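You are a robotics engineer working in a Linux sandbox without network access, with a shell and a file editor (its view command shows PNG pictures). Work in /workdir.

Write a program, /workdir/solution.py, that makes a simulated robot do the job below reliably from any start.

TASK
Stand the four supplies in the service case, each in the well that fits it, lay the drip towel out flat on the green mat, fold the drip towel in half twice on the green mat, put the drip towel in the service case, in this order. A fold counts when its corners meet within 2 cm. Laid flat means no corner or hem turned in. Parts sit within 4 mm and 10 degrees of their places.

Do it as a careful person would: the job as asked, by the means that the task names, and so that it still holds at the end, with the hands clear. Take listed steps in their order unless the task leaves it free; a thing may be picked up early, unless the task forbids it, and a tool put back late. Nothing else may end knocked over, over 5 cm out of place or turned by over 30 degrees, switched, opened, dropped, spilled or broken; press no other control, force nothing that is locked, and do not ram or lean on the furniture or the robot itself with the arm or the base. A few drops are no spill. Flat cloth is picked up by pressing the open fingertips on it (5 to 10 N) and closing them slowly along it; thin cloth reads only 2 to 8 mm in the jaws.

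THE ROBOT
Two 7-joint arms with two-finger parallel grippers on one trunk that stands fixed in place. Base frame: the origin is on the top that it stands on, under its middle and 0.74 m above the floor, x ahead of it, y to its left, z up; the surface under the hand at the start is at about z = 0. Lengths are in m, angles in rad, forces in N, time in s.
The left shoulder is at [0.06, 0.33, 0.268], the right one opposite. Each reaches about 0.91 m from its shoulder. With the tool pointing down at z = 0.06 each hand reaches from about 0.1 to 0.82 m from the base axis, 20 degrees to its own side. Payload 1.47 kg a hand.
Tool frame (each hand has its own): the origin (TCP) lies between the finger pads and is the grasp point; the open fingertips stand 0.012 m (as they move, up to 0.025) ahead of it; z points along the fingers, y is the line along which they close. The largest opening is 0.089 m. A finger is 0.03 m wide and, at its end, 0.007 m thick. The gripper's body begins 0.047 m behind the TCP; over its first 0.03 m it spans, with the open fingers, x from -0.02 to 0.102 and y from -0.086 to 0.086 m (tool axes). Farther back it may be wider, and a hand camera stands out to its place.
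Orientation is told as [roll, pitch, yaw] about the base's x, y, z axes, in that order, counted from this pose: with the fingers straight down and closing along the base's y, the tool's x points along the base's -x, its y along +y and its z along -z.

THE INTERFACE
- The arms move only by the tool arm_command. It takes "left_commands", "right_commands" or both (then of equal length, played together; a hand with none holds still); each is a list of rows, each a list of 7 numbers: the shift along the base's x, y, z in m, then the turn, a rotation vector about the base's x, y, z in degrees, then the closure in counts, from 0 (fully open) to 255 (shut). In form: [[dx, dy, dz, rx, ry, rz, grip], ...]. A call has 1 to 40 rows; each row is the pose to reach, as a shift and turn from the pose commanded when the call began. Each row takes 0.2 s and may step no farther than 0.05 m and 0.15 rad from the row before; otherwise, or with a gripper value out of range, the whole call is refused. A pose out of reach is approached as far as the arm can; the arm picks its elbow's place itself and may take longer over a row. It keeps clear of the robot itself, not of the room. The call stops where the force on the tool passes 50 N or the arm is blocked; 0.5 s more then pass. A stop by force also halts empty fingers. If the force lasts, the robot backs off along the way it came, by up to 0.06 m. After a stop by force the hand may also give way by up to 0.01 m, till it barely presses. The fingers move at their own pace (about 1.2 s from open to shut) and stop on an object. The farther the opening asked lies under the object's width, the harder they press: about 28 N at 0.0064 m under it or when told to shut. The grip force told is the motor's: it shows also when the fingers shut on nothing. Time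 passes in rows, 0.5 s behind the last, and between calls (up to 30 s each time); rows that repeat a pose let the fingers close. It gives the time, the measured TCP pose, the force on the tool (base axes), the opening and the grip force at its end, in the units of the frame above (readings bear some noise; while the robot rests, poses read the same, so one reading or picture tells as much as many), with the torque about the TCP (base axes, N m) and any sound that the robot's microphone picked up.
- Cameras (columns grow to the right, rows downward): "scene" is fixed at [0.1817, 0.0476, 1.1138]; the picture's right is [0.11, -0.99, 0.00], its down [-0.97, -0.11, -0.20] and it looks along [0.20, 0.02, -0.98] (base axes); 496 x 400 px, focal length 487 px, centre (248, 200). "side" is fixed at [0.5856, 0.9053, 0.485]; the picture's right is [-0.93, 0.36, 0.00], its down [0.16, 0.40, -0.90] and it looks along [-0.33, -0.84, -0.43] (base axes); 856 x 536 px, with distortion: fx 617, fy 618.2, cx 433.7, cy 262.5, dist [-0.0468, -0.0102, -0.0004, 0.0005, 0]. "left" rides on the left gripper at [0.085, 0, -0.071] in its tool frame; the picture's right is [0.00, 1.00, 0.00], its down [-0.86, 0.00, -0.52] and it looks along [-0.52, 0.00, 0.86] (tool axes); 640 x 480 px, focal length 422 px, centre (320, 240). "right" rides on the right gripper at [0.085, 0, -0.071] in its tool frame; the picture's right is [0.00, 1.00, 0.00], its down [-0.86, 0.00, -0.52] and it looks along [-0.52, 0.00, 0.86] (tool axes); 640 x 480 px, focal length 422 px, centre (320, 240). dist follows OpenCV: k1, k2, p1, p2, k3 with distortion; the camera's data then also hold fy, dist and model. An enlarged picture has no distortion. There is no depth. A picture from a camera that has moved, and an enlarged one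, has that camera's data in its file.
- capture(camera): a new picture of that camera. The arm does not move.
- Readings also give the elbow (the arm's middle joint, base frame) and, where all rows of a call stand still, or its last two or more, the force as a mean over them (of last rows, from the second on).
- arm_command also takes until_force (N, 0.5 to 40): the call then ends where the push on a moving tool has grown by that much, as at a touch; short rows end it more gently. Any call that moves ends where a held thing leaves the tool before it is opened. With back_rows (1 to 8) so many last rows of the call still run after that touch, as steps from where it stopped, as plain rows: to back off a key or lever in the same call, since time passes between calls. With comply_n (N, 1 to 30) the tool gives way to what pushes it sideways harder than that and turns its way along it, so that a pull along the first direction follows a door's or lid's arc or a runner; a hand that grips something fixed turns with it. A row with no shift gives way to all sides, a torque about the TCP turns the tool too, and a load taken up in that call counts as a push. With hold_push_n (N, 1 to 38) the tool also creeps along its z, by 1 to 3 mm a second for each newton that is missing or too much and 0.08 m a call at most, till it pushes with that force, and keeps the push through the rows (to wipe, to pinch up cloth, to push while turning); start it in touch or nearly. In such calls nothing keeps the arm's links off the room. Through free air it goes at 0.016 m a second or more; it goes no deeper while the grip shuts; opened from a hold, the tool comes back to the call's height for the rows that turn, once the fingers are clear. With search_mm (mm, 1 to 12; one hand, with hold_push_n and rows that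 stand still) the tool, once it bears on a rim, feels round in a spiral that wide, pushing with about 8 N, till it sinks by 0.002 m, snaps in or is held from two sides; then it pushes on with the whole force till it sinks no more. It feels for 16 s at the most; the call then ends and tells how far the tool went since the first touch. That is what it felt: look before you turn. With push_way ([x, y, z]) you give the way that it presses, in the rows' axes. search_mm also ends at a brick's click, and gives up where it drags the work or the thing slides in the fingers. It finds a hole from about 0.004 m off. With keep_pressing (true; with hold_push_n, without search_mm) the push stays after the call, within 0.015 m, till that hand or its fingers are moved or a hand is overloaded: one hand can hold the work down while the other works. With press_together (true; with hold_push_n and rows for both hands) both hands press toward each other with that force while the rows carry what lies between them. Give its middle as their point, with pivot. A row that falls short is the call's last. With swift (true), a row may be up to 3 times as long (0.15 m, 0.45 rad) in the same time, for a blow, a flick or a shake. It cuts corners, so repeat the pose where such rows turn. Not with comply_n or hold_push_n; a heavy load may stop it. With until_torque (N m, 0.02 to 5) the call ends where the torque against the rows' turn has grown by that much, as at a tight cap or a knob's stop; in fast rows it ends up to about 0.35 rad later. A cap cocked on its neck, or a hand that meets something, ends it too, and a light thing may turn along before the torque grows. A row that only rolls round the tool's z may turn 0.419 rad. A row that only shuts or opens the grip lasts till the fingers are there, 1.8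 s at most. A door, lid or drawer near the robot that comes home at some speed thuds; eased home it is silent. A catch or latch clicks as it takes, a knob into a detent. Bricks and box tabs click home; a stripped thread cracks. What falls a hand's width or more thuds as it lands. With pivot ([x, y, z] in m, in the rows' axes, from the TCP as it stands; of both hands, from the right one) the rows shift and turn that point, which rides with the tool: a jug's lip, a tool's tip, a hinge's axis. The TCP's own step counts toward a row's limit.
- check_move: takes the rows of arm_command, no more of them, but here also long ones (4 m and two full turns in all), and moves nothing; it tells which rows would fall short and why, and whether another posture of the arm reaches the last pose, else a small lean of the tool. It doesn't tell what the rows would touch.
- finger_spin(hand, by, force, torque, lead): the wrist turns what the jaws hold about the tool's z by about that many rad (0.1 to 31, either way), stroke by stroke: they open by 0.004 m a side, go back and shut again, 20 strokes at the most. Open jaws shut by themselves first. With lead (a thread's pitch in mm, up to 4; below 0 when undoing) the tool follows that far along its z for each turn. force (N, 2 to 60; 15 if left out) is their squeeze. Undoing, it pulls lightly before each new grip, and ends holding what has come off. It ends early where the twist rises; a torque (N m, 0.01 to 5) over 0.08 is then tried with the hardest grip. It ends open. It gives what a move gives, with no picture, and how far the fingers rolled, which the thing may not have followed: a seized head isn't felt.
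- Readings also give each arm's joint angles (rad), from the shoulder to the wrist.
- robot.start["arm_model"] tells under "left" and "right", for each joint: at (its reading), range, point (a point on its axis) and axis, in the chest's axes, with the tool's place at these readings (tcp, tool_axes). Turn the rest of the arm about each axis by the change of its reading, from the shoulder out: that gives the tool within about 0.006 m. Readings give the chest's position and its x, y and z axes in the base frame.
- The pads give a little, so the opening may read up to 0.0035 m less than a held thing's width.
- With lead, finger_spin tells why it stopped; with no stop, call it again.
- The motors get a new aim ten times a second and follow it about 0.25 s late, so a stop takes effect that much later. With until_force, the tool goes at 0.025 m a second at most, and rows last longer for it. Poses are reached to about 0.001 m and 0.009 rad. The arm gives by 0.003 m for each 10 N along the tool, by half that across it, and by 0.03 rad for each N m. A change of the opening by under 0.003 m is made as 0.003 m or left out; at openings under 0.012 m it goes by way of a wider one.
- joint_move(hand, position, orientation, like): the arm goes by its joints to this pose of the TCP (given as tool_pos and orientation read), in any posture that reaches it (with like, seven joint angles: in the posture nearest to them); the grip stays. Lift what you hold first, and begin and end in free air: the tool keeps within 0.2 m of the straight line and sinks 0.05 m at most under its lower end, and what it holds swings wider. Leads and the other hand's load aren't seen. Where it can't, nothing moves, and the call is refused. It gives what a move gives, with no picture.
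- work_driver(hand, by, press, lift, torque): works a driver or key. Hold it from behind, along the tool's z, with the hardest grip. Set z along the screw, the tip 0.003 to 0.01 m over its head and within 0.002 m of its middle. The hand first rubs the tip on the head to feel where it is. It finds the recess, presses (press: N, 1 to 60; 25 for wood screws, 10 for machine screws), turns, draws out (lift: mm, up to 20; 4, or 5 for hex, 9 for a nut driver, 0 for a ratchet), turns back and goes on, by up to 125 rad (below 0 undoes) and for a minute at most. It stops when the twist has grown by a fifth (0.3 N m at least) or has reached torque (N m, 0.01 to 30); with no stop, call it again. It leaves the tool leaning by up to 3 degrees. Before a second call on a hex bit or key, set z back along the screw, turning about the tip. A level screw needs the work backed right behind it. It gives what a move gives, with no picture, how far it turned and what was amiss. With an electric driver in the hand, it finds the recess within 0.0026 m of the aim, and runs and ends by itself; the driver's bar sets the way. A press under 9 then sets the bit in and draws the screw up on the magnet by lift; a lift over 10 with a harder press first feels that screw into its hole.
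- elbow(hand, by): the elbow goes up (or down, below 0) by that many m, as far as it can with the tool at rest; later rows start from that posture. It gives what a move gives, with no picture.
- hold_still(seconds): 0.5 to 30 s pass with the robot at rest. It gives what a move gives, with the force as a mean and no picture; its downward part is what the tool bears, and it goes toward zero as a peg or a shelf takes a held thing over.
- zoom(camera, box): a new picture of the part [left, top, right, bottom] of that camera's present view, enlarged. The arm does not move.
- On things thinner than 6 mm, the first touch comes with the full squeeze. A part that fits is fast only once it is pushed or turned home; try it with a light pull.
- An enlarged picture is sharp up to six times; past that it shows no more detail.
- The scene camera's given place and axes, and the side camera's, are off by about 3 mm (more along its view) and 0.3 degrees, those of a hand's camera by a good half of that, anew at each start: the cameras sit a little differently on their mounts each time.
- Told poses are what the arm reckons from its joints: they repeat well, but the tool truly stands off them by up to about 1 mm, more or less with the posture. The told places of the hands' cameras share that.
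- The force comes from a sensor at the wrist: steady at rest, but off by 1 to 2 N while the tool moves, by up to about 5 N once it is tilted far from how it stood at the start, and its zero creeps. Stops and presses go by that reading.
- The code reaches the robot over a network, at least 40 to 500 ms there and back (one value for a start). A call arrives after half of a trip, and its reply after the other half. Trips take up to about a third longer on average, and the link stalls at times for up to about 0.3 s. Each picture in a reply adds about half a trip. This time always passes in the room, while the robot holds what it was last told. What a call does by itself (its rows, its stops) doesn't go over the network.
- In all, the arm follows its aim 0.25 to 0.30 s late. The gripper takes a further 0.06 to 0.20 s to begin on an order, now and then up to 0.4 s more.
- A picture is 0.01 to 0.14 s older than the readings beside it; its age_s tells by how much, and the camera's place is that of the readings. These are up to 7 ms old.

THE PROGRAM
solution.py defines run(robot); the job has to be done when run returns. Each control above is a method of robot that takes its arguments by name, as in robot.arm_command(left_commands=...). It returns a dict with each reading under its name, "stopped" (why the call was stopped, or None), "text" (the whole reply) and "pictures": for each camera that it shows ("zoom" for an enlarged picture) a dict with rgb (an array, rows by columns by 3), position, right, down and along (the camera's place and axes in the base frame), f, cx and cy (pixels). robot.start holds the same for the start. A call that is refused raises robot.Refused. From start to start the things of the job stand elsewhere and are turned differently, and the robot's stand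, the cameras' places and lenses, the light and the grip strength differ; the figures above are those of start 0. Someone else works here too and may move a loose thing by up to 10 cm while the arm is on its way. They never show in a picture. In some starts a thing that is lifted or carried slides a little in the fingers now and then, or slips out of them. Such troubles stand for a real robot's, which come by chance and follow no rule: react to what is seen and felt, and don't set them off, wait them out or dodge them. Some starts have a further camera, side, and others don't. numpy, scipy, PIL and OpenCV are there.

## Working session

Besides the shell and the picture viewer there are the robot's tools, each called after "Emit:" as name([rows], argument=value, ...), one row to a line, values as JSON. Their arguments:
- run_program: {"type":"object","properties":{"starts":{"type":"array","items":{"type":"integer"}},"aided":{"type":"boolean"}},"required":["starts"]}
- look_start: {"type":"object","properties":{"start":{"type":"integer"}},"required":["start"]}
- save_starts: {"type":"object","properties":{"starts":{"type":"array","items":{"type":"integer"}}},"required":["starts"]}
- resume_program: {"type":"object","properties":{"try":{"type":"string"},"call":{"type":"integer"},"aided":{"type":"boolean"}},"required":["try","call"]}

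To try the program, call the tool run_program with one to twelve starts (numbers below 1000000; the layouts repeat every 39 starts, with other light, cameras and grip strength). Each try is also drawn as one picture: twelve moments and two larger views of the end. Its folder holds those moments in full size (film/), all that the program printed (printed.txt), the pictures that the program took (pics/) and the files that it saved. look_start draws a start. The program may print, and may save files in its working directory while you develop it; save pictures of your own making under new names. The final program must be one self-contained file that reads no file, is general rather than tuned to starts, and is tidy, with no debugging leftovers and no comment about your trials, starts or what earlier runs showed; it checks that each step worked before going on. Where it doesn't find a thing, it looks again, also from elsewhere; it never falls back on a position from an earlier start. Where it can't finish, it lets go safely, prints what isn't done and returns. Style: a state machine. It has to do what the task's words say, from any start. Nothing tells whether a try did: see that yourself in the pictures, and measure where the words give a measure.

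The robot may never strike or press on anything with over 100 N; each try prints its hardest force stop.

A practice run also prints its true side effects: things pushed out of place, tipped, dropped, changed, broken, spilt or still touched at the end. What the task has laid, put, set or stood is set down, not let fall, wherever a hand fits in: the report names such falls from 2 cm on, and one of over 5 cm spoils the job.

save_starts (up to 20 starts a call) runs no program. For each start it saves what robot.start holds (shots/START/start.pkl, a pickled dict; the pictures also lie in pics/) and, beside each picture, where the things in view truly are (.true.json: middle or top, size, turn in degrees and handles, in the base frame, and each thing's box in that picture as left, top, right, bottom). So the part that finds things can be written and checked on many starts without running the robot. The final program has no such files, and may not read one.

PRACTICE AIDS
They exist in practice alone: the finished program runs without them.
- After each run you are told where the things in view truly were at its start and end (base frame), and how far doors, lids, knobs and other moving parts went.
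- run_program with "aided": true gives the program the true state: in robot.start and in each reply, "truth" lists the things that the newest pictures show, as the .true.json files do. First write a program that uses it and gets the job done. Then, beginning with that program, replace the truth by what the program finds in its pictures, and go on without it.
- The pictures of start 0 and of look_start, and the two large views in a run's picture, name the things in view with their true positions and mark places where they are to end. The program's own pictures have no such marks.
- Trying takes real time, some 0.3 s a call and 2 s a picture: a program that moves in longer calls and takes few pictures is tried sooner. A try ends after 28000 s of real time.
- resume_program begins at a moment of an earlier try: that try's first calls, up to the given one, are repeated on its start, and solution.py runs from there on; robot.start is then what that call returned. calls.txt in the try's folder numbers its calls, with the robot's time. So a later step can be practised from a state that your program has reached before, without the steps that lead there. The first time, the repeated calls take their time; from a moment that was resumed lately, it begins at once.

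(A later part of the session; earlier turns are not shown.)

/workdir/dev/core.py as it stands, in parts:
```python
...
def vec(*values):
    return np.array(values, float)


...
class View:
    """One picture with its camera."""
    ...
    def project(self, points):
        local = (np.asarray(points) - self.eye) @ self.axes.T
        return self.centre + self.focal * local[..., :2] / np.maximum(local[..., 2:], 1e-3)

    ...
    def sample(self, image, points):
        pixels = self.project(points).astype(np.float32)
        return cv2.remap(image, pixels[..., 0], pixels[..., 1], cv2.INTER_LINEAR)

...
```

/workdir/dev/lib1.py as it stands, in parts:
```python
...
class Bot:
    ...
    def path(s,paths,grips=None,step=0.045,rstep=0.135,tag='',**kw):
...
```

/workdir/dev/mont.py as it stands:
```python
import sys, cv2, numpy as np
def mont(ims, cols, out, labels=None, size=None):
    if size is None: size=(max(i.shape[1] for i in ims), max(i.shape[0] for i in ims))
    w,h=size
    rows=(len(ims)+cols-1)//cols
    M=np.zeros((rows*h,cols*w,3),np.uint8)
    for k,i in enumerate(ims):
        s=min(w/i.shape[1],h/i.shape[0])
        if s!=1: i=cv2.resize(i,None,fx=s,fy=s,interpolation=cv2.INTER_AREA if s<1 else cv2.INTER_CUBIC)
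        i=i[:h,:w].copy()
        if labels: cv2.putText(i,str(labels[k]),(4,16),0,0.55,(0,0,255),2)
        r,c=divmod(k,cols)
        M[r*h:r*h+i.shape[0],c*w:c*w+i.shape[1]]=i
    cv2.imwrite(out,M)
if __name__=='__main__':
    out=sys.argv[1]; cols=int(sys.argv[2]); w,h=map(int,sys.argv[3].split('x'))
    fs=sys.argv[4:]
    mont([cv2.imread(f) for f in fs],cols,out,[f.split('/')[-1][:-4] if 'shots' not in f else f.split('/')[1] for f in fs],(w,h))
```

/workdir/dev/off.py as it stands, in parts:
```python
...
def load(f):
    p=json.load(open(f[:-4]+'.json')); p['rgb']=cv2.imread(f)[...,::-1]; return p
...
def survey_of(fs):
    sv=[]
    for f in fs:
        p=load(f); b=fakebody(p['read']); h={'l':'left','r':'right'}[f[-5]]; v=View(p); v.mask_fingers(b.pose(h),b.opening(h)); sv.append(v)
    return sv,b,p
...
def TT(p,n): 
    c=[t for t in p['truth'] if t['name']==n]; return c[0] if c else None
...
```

```bash
cd /workdir; ls runs/025_start2/*.png | tail -22; cat dev/ov.py; cat dev/off.py; grep -A30 "act fold2" runs/025_start0/log.txt | cut -c1-260 | head -40
```

```text
runs/025_start2/x004_cal_l.png
runs/025_start2/x005_cal_r.png
runs/025_start2/x006_cal_r.png
runs/025_start2/x007_watch_l.png
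runs/025_start2/x008_watch_r.png
runs/025_start2/x009_watch_l.png
runs/025_start2/x010_watch_r.png
runs/025_start2/x011_watch_l.png
runs/025_start2/x012_watch_r.png
runs/025_start2/x013_watch_l.png
runs/025_start2/x014_watch_r.png
runs/025_start2/x015_watch_l.png
runs/025_start2/x016_watch_r.png
runs/025_start2/x017_fold_l.png
runs/025_start2/x018_fold_r.png
runs/025_start2/x019_sa_s.png
runs/025_start2/x020_sb_s.png
runs/025_start2/x021_sc_s.png
runs/025_start2/x022_sd_s.png
runs/025_start2/x023_se_s.png
runs/025_start2/x024_fold_l.png
runs/025_start2/x025_fold_r.png
import sys,glob,cv2
sys.path.insert(0,'/workdir/dev')
from mont import mont
import numpy as np
# ov.py RUN 'glob1,glob2' WxH [starts] : one row per start
run,pat,size=sys.argv[1:4]; size=tuple(map(int,size.split('x')))
only=sys.argv[4].split(',') if len(sys.argv)>4 and sys.argv[4] else None
rows=[]
for d in sorted(glob.glob(f'/workdir/runs/{run}_*/'),key=lambda d:int(d.split('start')[-1].strip('/').split('_')[0])):
    s=d.split('start')[-1].strip('/')
    if only and s not in only: continue
    fs=sorted(sum([glob.glob(d+p+'.png') for p in pat.split(',')],[]))
    if fs: rows.append([(cv2.imread(f),s+' '+f.split('/')[-1][:-4]) for f in fs])
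if len(sys.argv)>5:
    c=int(sys.argv[5]); flat=sum(rows,[])
else:
    c=max(map(len,rows)); flat=sum([r+[(np.zeros((9,9,3),np.uint8),'')]*(c-len(r)) for r in rows],[])
mont([a for a,b in flat],c,'/workdir/dev/m0.png',[b for a,b in flat],size); print(len(flat),c)
import sys,glob,pickle; sys.path.insert(0,'/workdir/dev')
from core import *
import core
core.log=print
def load(f):
    p=json.load(open(f[:-4]+'.json')); p['rgb']=cv2.imread(f)[...,::-1]; return p
def fakebody(read=None,s=0):
    class R:
        start=pickle.load(open(f'/workdir/shots/{s}/start.pkl','rb'))
    b=Body(R)
    if read: b.readings=read
    return b
def survey_of(fs):
    sv=[]
    for f in fs:
        p=load(f); b=fakebody(p['read']); h={'l':'left','r':'right'}[f[-5]]; v=View(p); v.mask_fingers(b.pose(h),b.opening(h)); sv.append(v)
    return sv,b,p
def pairs(d):
    fs=sorted(glob.glob(d+'x*_?.png')); return [(a,b) for a,b in zip(fs,fs[1:]) if a[-5]=='l' and b[-5]=='r' and a.split('_')[-2]==b.split('_')[-2] and a.split('_')[-2] in('watch','fold')]
def true_mat(S): return Square(np.array(true0(S,'green mat')[0]['top'][:2]),0.0,vec(.42,.42))
def TT(p,n): 
    c=[t for t in p['truth'] if t['name']==n]; return c[0] if c else None
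import re
def groups_of(d):
    pics=[]
    for l in open(d+'log.txt').read().split('\n'):
        m=re.search(r'(x\d+_(watch|fold)_[lr])',l)
        if m: pics.append(m.group(1))
        if l.startswith(('towel','fold1','fold2')): pics.append('|')
    return [[d+f+'.png' for f in g.split()[-2:]] for g in ' '.join(pics).split('|') if g.strip()]
def terms(arm,q):
    balls=arm.balls(q); elbow,links=balls[:,ELBOW_BALL],balls[:,ELBOW_BALL:]; outer=np.r_[:len(HAND_BALLS),-2,-1]; T={}
    m=np.minimum(q-arm.low,arm.high-q)
    for j in range(7): T[f'q{j+1}']=penalty(m[:,j]-0.04,0.35)
    T['q4max']=penalty(ELBOW_LIMIT-q[:,3],0.3); T['back']=penalty(balls[...,0].min(1)-BACK_LIMIT,0.1); T['low']=penalty(links[...,2].min(1)-0.17,0.08)
    T['elbowy']=0.3*penalty(arm.side*elbow[:,1]-0.05,0.28); T['elbowz']=0.3*penalty(elbow[:,2]-0.17,0.3)
    T['pole']=penalty((np.linalg.norm(balls[...,:2]-CAMERA_POLE,axis=2)-BALL_RADII).min(1)-0.05,0.04)
    for k,foot in enumerate((arm.shoulder,arm.shoulder*vec(1,-1,1))):
        o=balls[:,outer]-foot; o[...,2]=np.maximum(o[...,2],0); T[f'col{k}']=penalty((np.linalg.norm(o,axis=2)-BALL_RADII[outer]).min(1)-0.075,0.06)
    return T
def why(b,h,path):
    arm=b.arms[h]; rows=subdivide({h:path},0.06,0.2)[h]; q=arm.postures(rows[0],b.joints(h))
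    if not len(q): return 'no IK'
    H=[]
    for p in rows:
        m,miss=arm.approach(q,p,2); T=terms(arm,m); T['jerk']=penalty(0.7-np.abs(m-q).max(1),0.45); T['miss']=UNFIT*(miss>0.003); H.append(T); q=m
    tot=np.array([sum(T.values()) for T in H]); first=np.where((tot>=UNFIT).any(0),(tot>=UNFIT).argmax(0),999)
    i=np.argmax(first-np.minimum(tot.max(0),50)*0.01); k=first[i] if first[i]<999 else tot[:,i].argmax()
    return f"row {k}/{len(rows)} at {rows[k].p} "+str({n:round(float(v[i]),1) for n,v in H[k].items() if v[i]>0.15})
act fold2 [[0.432, -0.008], [0.318, -0.01]]
enter 1.83 [('right', 1), ('left', 1)]
  #65 [182.9/472] joint  dq=0.10 | r [ 0.312 -0.01   0.13 ] [ 0.    0.26 -3.12] F=[0.  0.  0.2] w=0.0887 g=0.1 q=[ 1.7 -0.2 -0.7  2.5 -0.5  0.7  1.4]  
  #66 [186.9/478] joint  dq=0.03 | l [ 0.441 -0.008  0.13 ] [ 0.   -0.43 -3.12] F=[ 0.2 -0.2 -0.3] w=0.0887 g=0.0 q=[ 0.8  0.5 -0.3  1.6  0.4  1.4  0.5]  
  #67 [188.6/481] arm_c4  | r [ 0.313 -0.01   0.034] [-0.    0.26 -3.12] F=[-0.3 -0.2  0.2] w=0.0335 g=0.1 q=[ 1.6  0.2 -0.7  2.6 -0.4  0.3  1.3]  
  #68 [195.6/526] arm_c6 {'hold_push_n': 7.0} | r [ 0.316 -0.007  0.029] [-0.01  0.26 -3.12] F=[-0.1  0.2  7.3] w=0.004 g=4.1 q=[ 1.6  0.2 -0.7  2.6 -0.3  0.2  1.3]  
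  #69 [196.9/536] arm_c2  | r [ 0.312 -0.012  0.072] [ 0.01  0.26 -3.11] F=[ 0.2 -0.3  0.3] w=0.0031 g=2.4 q=[ 1.7  0.  -0.7  2.6 -0.5  0.4  1.3]  
pinched ['right']
  #70 [198.7/543] arm_c1  | l [ 0.441 -0.008  0.13 ] [ 0.   -0.43 -3.12] F=[ 0.4  0.  -0.3] w=0.0499 g=0.1 q=[ 0.8  0.5 -0.3  1.6  0.4  1.4  0.5]  
  #71 [200.4/551] arm_c4  | l [ 0.441 -0.008  0.038] [ 0.   -0.43 -3.12] F=[ 0.2 -0.6 -0.2] w=0.0499 g=0.1 q=[ 0.8  0.7 -0.2  1.7  0.4  1.2  0.4]  
ridge ['left']
  #72 [202.4/560] arm_c1  | l [ 0.44  -0.008  0.038] [ 0.   -0.43 -3.12] F=[ 0.2 -0.2 -0.4] w=0.0 g=20.0 q=[ 0.8  0.7 -0.2  1.7  0.4  1.2  0.4]  
pinched ['left']
  #73 [203.7/567] arm_c2  | r [ 0.312 -0.013  0.097] [ 0.01  0.25 -3.11] F=[-0.2 -0.1  0.2] w=0.0031 g=3.0 q=[ 1.7 -0.1 -0.7  2.6 -0.5  0.5  1.4]  
  #74 [205.7/576] arm_c1  | l [ 0.44  -0.008  0.038] [ 0.   -0.43 -3.12] F=[ 0.3 -0.2 -0.2] w=0.0505 g=0.1 q=[ 0.8  0.7 -0.2  1.7  0.4  1.2  0.4]  
  #75 [206.9/581] arm_c1  | l [ 0.442 -0.007  0.038] [ 0.   -0.43 -3.12] F=[ 0.2 -0.1 -0.4] w=0.0505 g=0.1 q=[ 0.8  0.7 -0.2  1.7  0.4  1.2  0.4]  
ridge ['left']
  #76 [208.8/589] arm_c1  | l [ 0.442 -0.008  0.038] [ 0.   -0.42 -3.11] F=[ 0.5 -0.2 -0.3] w=0.0 g=22.8 q=[ 0.8  0.7 -0.2  1.7  0.4  1.2  0.4]  
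pinched ['left']
  #77 [210.8/596] arm_c1  | l [ 0.442 -0.008  0.038] [ 0.   -0.42 -3.11] F=[ 0.3 -0.1 -0.4] w=0.0437 g=0.1 q=[ 0.8  0.7 -0.2  1.7  0.4  1.2  0.4]  
  #78 [211.9/600] arm_c1  | l [ 0.44  -0.008  0.037] [ 0.   -0.44 -3.12] F=[ 0.2  0.  -0.5] w=0.0437 g=0.1 q=[ 0.8  0.7 -0.2  1.7  0.4  1.2  0.4]  
ridge ['left']
  #79 [214.2/610] arm_c4 {'hold_push_n': 4.0} | l [ 0.439 -0.008  0.032] [ 0.   -0.43 -3.12] F=[ 0.2 -0.3 -0.1] w=0.0 g=22.1 q=[ 0.8  0.7 -0.2  1.7  0.4  1.2  0.4]  
pinched ['left']
Traceback (most recent call last):
  File "solution.py", line 1285, in run
    try: experiment(SPY,S)
         ~~~~~~~~~~^^^^^^^
  File "solution.py", line 1345, in experiment
    if flat: finish(spy,S,b,w,o)
             ~~~~~~^^^^^^^^^^^^^
```

```bash
cd /workdir; python3 - <<'E'
import sys; sys.path.insert(0,'dev')
from off import *
from mont import mont
ims=[];lab=[]
for s in (1,2,3,4,5,6,8,13):
    fs=sorted(glob.glob(f'runs/025_start{s}/x*_fold_?.png'))[-2:]
    sv,b,p=survey_of(fs); t=TT(p,'drip towel'); C=np.array(t['own_corners']); c=C[:,:2].mean(0)+vec(-0.05,0.06*np.sign(np.array(t['middle'] if 'middle' in t else t['centre'])[1]-C[:,1].mean()))
    for v in sv:
        g=np.mgrid[0.11:-0.13:-0.0006,0.12:-0.12:-0.0006]; P=np.dstack([c[0]+g[0],c[1]+g[1],0*g[0]+0.004])
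        im=np.ascontiguousarray(v.sample(v.rgb,P)[...,::-1])
        for k,q in enumerate(C): cv2.circle(im,(int((0.12-(q[1]-c[1]))/0.0006),int((0.11-(q[0]-c[0]))/0.0006)),4,[(255,0,0),(0,0,255),(255,0,255),(0,0,0)][k],1)
        ims.append(im); lab.append(str(s))
mont(ims,4,'dev/m0.png',lab,(400,400))
print(t)
E
```

```text
{'name': 'drip towel', 'centre': [0.399, -0.091, 0.007], 'corners': [[0.473, -0.175, 0.006], [0.478, -0.02, 0.003], [0.319, -0.019, 0.015], [0.335, -0.163, 0.014]], 'top_z': 0.032, 'own_corners': [[0.478, -0.02, 0.003], [0.474, -0.023, 0.002], [0.466, -0.011, 0.002], [0.471, -0.018, 0.005]], 'lies_open': 0.25}
```

View /workdir/dev/m0.png

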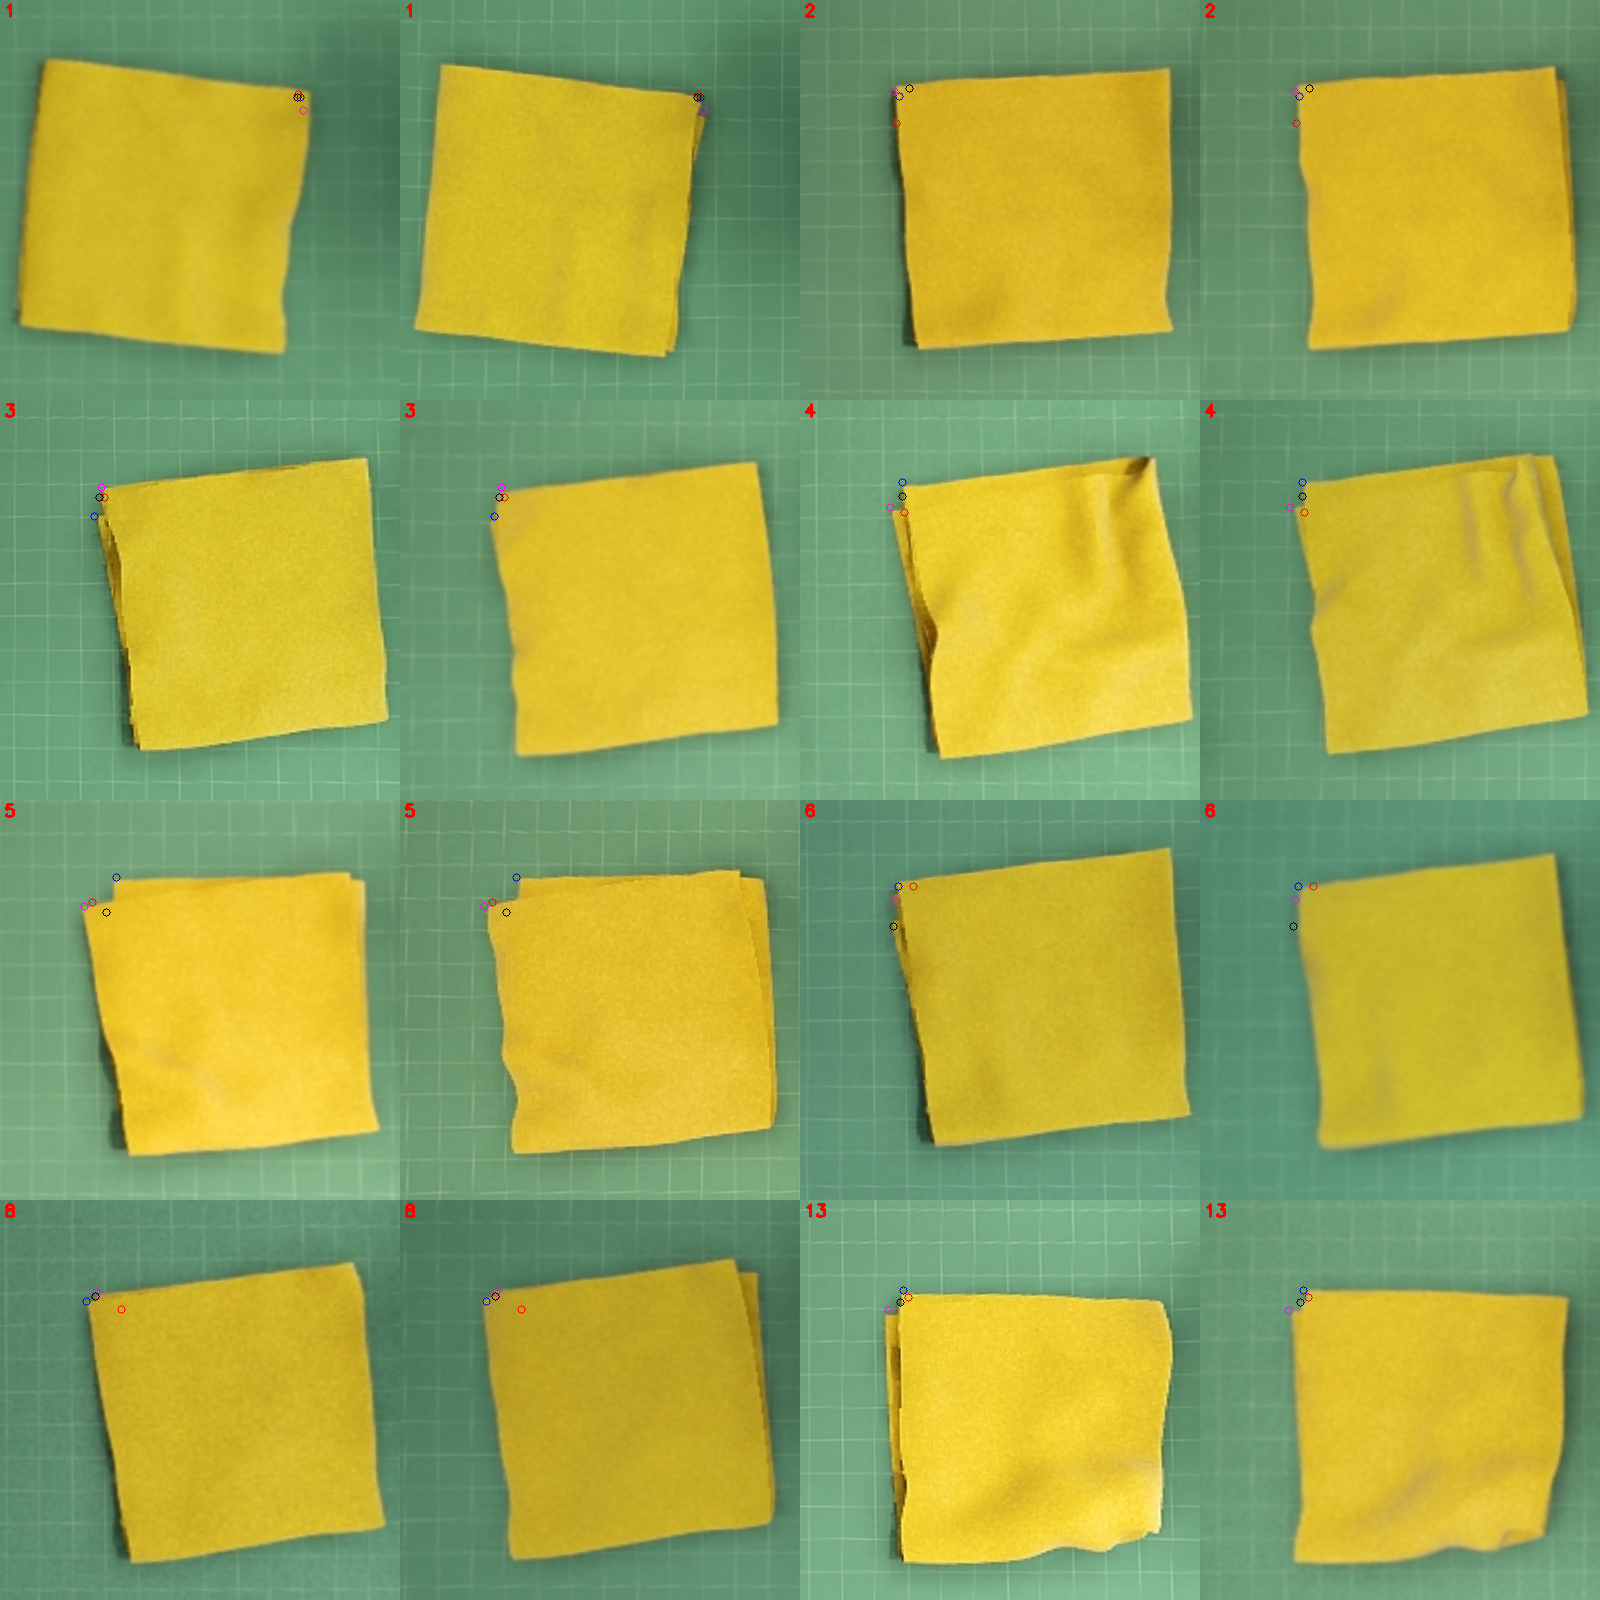

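```bash
cd /workdir; python3 - <<'E'
import sys; sys.path.insert(0,'dev')
from off import *
from mont import mont
ims=[];lab=[]
for s in (1,2,3,4,5,6,8,13):
    for f in sorted(glob.glob(f'runs/025_start{s}/x*_s[abcd]_s.png')):
        p=load(f); v=View(p); 
        if p['rgb'].shape[1]<800: continue
        t=TT(p,'drip towel'); C=np.array(t['own_corners']); c=v.project(np.array(t['centre'])).astype(int)
        im=cv2.resize(p['rgb'][...,::-1],None,fx=2.5,fy=2.5,interpolation=cv2.INTER_CUBIC)
        for k,q in enumerate(C): cv2.circle(im,tuple((v.project(q)*2.5).astype(int)),3,[(255,0,0),(0,0,255),(255,0,255),(0,0,0)][k],1)
        c=(c*2.5).astype(int); im=np.pad(im,((200,200),(200,200),(0,0)))[c[1]:c[1]+400,c[0]:c[0]+400]
        ims.append(im); lab.append(str(s)+f[-9:-6])
mont(ims,4,'dev/m0.png',lab,(400,400)); print(lab)
E
```

```text
['1_sa', '1_sb', '1_sc', '1_sd', '2_sa', '2_sb', '2_sc', '2_sd', '3_sa', '3_sb', '3_sc', '3_sd', '4_sa', '4_sb', '4_sc', '4_sd', '5_sa', '5_sb', '5_sc', '5_sd', '6_sa', '6_sb', '6_sc', '6_sd', '8_sa', '8_sb', '8_sc', '8_sd', '13_sa', '13_sb', '13_sc', '13_sd']
```

View /workdir/dev/m0.png

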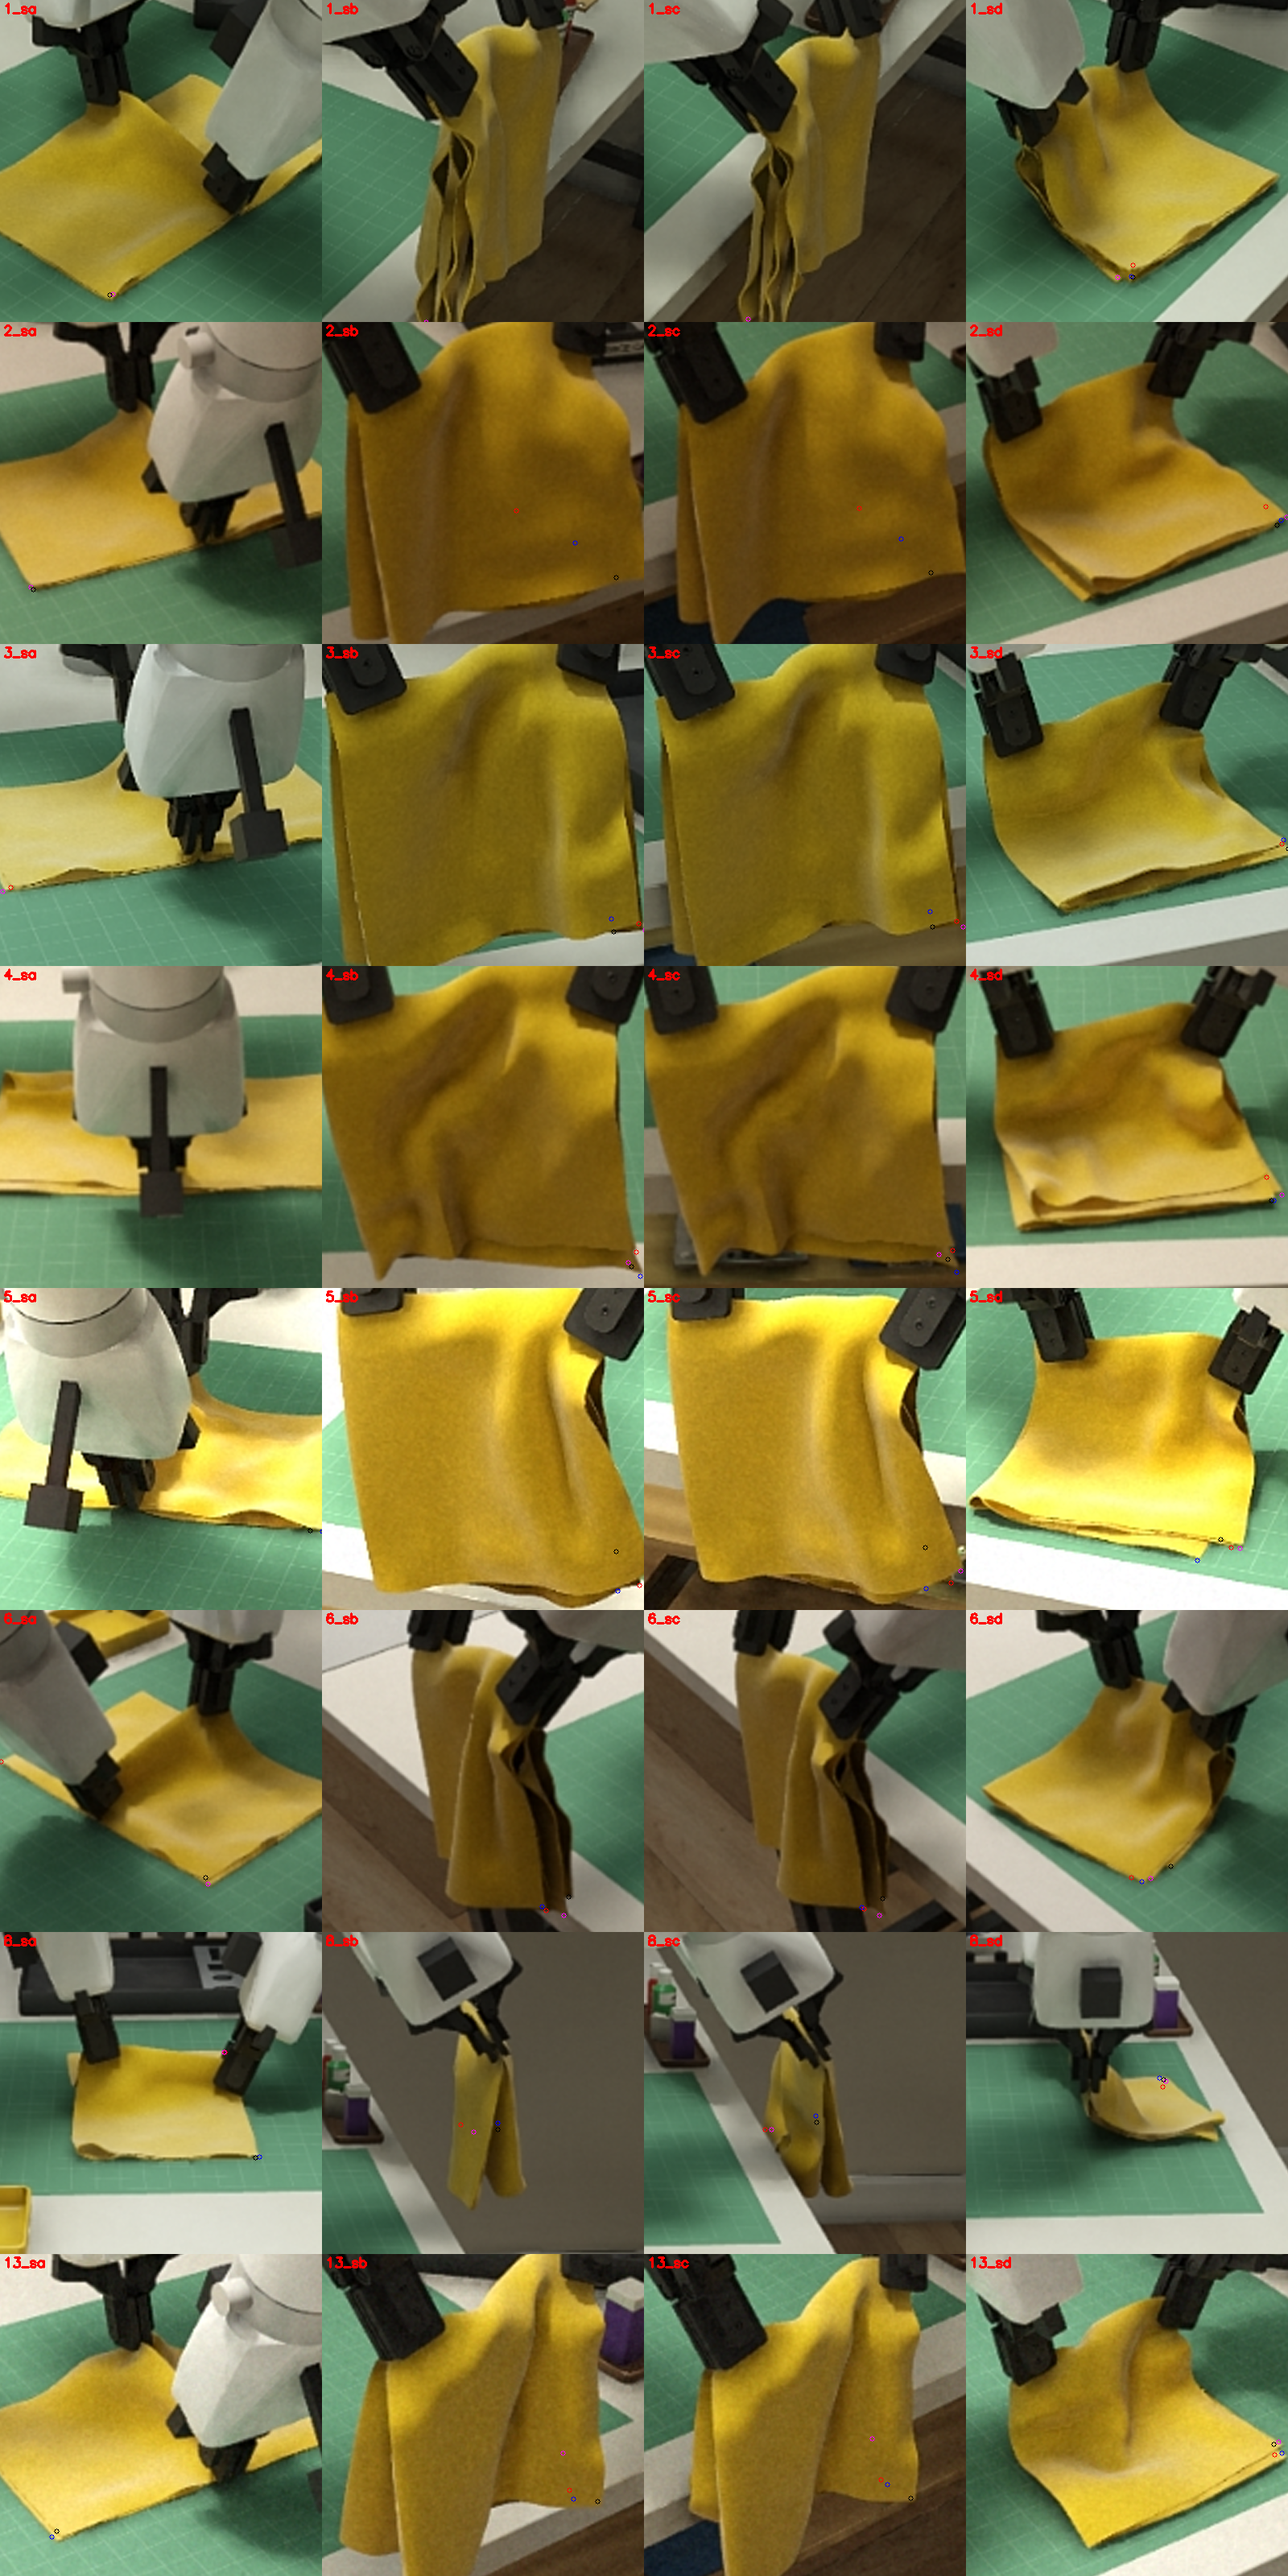

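```bash
cd /workdir; for s in 0 1 2 3 4 5 6 7 8 13 20 26; do echo -n "$s: "; grep -B1 "^flat mids" runs/025_start$s/log.txt >/dev/null; grep -B3 "^fold1" runs/025_start$s/log.txt | grep -o "#[0-9]* x[0-9]*_fold_r" | tr '\n' ' '; grep -A6 "^act fold2" runs/025_start$s/log.txt | grep -o "^  #[0-9]*" | head -1| tr '\n' ' '; grep -A12 "^act fold2" runs/025_start$s/log.txt | grep -o "w=[0-9.]*" | tr '\n' ' '; echo; done; sed -n '58,72p' runs/025_start0/calls.txt | cut -c1-150; grep "^  check" runs/025_start0/log.txt | head -2
```

```text
0: #64 x014_fold_r   #65 w=0.0887 w=0.0887 w=0.0335 w=0.004 w=0.0031 w=0.0499 w=0.0499 w=0.0 
1: #138 x026_fold_r   #139 w=0.0888 w=0.0888 w=0.0888 w=0.034 w=0.0048 w=0.0048 w=0.05 w=0.05 w=0.0052 
2: #95 x018_fold_r   #96 w=0.0883 w=0.0888 w=0.0343 w=0.0041 w=0.0041 w=0.0509 w=0.0509 w=0.0043 
3: #139 x024_fold_r   #140 w=0.0888 w=0.0888 w=0.0344 w=0.004 w=0.004 w=0.05 w=0.05 w=0.0044 
4: #79 x016_fold_r   #80 w=0.0884 w=0.0889 w=0.0341 w=0.0039 w=0.0039 w=0.0507 w=0.0507 w=0.0044 
5: #139 x024_fold_r   #140 w=0.0887 w=0.0887 w=0.034 w=0.0041 w=0.0041 w=0.05 w=0.05 w=0.0053 
6: #92 x018_fold_r   #93 w=0.0883 w=0.0888 w=0.0345 w=0.0044 w=0.0039 w=0.0499 w=0.0499 w=0.0048 
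7: #62 x014_fold_r   #63 w=0.0885 w=0.0889 w=0.0343 w=0.0043 w=0.0043 w=0.0495 w=0.0495 w=0.0113 
8: #78 x016_fold_r   #79 w=0.0888 w=0.0888 w=0.034 w=0.004 w=0.004 w=0.0502 w=0.0502 w=0.005 
13: #93 x018_fold_r   #94 w=0.0883 w=0.0888 w=0.0345 w=0.0021 w=0.0021 w=0.0499 w=0.0499 w=0.0044 
20: #127 x022_fold_r   #128 w=0.0888 w=0.0888 w=0.0343 w=0.0019 w=0.0019 w=0.0499 w=0.0499 w=0.0 
26: #80 x016_fold_r   #81 w=0.0889 w=0.0889 w=0.0889 w=0.0338 w=0.0027 w=0.0023 w=0.0502 w=0.0502 w=0.0027 
58 162.8 s arm_command
59 164.5 s arm_command
60 166.5 s joint_move
61 172.2 s joint_move
62 174.4 s arm_command
63 174.8 s capture
64 175.5 s capture
65 182.9 s joint_move
66 186.9 s joint_move
67 188.6 s arm_command
68 195.6 s arm_command
69 196.9 s arm_command
70 198.7 s arm_command
71 200.4 s arm_command
72 202.4 s arm_command
  check {'stopped': None, 'text': 'every row is in reach', 'every row is in reach': '', 'truth': [{'name': 'service case', 'centre': [0.318, 0.353, 0.015], 'size': [0.204, 0.256, 0.03], 'yaw': -75.0, 'tilt': 0, 'foot_top_z': [0.0, 0.03]}, {'name': 'inhibitor bottle', 'centre': [0.541, 0.398, 0.04], 'size': [0.028, 0.028, 0.071], 'yaw': 104.0, 'tilt': 0, 'foot_top_z': [0.004, 0.075]}, {'name': 'dye dropper', 'centre': [0.529, 0.448, 0.036], 'size': [0.021, 0.021, 0.064], 'yaw': 104.0, 'tilt': 0, 'foot_top_z': [0.004, 0.068]}, {'name': 'test strip tub', 'centre': [0.568, 0.288, 0.032], 'size': [0.025, 0.025, 0.056], 'yaw': 104.0, 'tilt': 0, 'foot_top_z': [0.004, 0.06]}, {'name': 'power bridge', 'centre': [0.555, 0.343, 0.024], 'size': [0.052, 0.012, 0.039], 'yaw': 154.0, 'tilt': 0, 'foot_top_z': [0.004, 0.043]}, {'name': 'drip towel', 'centre': [0.393, -0.036, 0.008], 'corners': [[0.601, -0.082, 0.001], [0.409, 0.144, 0.001], [0.183, -0.068, 0.001], [0.26, -0.132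, 0.008]], 'top_z': 0.032, 'own_corners': [[0.396, -0.018, 0.001], [0.601, -0.082, 0.001], [0.409, 0.144, 0.001], [0.183, -0.068, 0.001]], 'lies_open': 0.63}, {'name': 'green mat', 'top': [0.37, 0.015, 0.0], 'size': [0.42, 0.42], 'yaw': -90.0}, {'name': 'service case', 'top': [0.342, 0.359, 0.004], 'size': [0.196, 0.199], 'yaw': -75.0}, {'name': 'brown supply tray', 'centre': [0.548, 0.371, 0.005], 'size': [0.22, 0.056, 0.01], 'yaw': 104.0, 'tilt': 0, 'foot_top_z': [0.0, 0.01]}, {'name': 'fan nut', 'centre': [0.362, 0.52, 0.012], 'size': [0.018, 0.018, 0.016], 'yaw': -90.0, 'tilt': 0, 'foot_top_z': [0.004, 0.02]}, {'name': 'fan nut', 'centre': [0.404, 0.52, 0.012], 'size': [0.018, 0.018, 0.016], 'yaw': -90.0, 'tilt': 0, 'foot_top_z': [0.004, 0.02]}], 'pictures': {}}
  check {'stopped': None, 'text': 'every row is in reach', 'every row is in reach': '', 'truth': [{'name': 'service case', 'centre': [0.318, 0.353, 0.015], 'size': [0.204, 0.256, 0.03], 'yaw': -75.0, 'tilt': 0, 'foot_top_z': [0.0, 0.03]}, {'name': 'inhibitor bottle', 'centre': [0.541, 0.398, 0.04], 'size': [0.028, 0.028, 0.071], 'yaw': 104.0, 'tilt': 0, 'foot_top_z': [0.004, 0.075]}, {'name': 'dye dropper', 'centre': [0.529, 0.448, 0.036], 'size': [0.021, 0.021, 0.064], 'yaw': 104.0, 'tilt': 0, 'foot_top_z': [0.004, 0.068]}, {'name': 'test strip tub', 'centre': [0.568, 0.288, 0.032], 'size': [0.025, 0.025, 0.056], 'yaw': 104.0, 'tilt': 0, 'foot_top_z': [0.004, 0.06]}, {'name': 'power bridge', 'centre': [0.555, 0.343, 0.024], 'size': [0.052, 0.012, 0.039], 'yaw': 154.0, 'tilt': 0, 'foot_top_z': [0.004, 0.043]}, {'name': 'drip towel', 'centre': [0.381, -0.026, 0.002], 'corners': [[0.536, -0.184, 0.003], [0.536, 0.129, 0.001], [0.223, 0.125, 0.001], [0.225, -0.179, 0.001]], 'top_z': 0.015, 'own_corners': [[0.536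, -0.184, 0.003], [0.536, 0.129, 0.001], [0.223, 0.125, 0.001], [0.225, -0.179, 0.001]], 'lies_open': 0.98}, {'name': 'green mat', 'top': [0.37, 0.015, 0.0], 'size': [0.42, 0.42], 'yaw': -90.0}, {'name': 'service case', 'top': [0.342, 0.359, 0.004], 'size': [0.196, 0.199], 'yaw': -75.0}, {'name': 'brown supply tray', 'centre': [0.548, 0.371, 0.005], 'size': [0.22, 0.056, 0.01], 'yaw': 104.0, 'tilt': 0, 'foot_top_z': [0.0, 0.01]}, {'name': 'fan nut', 'centre': [0.362, 0.52, 0.012], 'size': [0.018, 0.018, 0.016], 'yaw': -90.0, 'tilt': 0, 'foot_top_z': [0.004, 0.02]}, {'name': 'fan nut', 'centre': [0.404, 0.52, 0.012], 'size': [0.018, 0.018, 0.016], 'yaw': -90.0, 'tilt': 0, 'foot_top_z': [0.004, 0.02]}, {'name': 'fan nut', 'centre': [0.446, 0.52, 0.012], 'size': [0.018, 0.018, 0.016], 'yaw': -90.0, 'tilt': 0, 'foot_top_z': [0.004, 0.02]}, {'name': 'fan hub', 'centre': [0.298, 0.52, 0.014], 'size': [0.016, 0.064, 0.02], 'yaw': 90.0, 'tilt': 0, 'foot_top_z': [0.004, 0.024]}, {'name': 'fan nut', 'centre': [0.488, 0.52, 0.012], 'size': [0.018, 0.018, 0.016], 'yaw': -90.0, 'tilt': 0, 'foot_top_z': [0.004, 0.02]}], 'pictures': {}}
```

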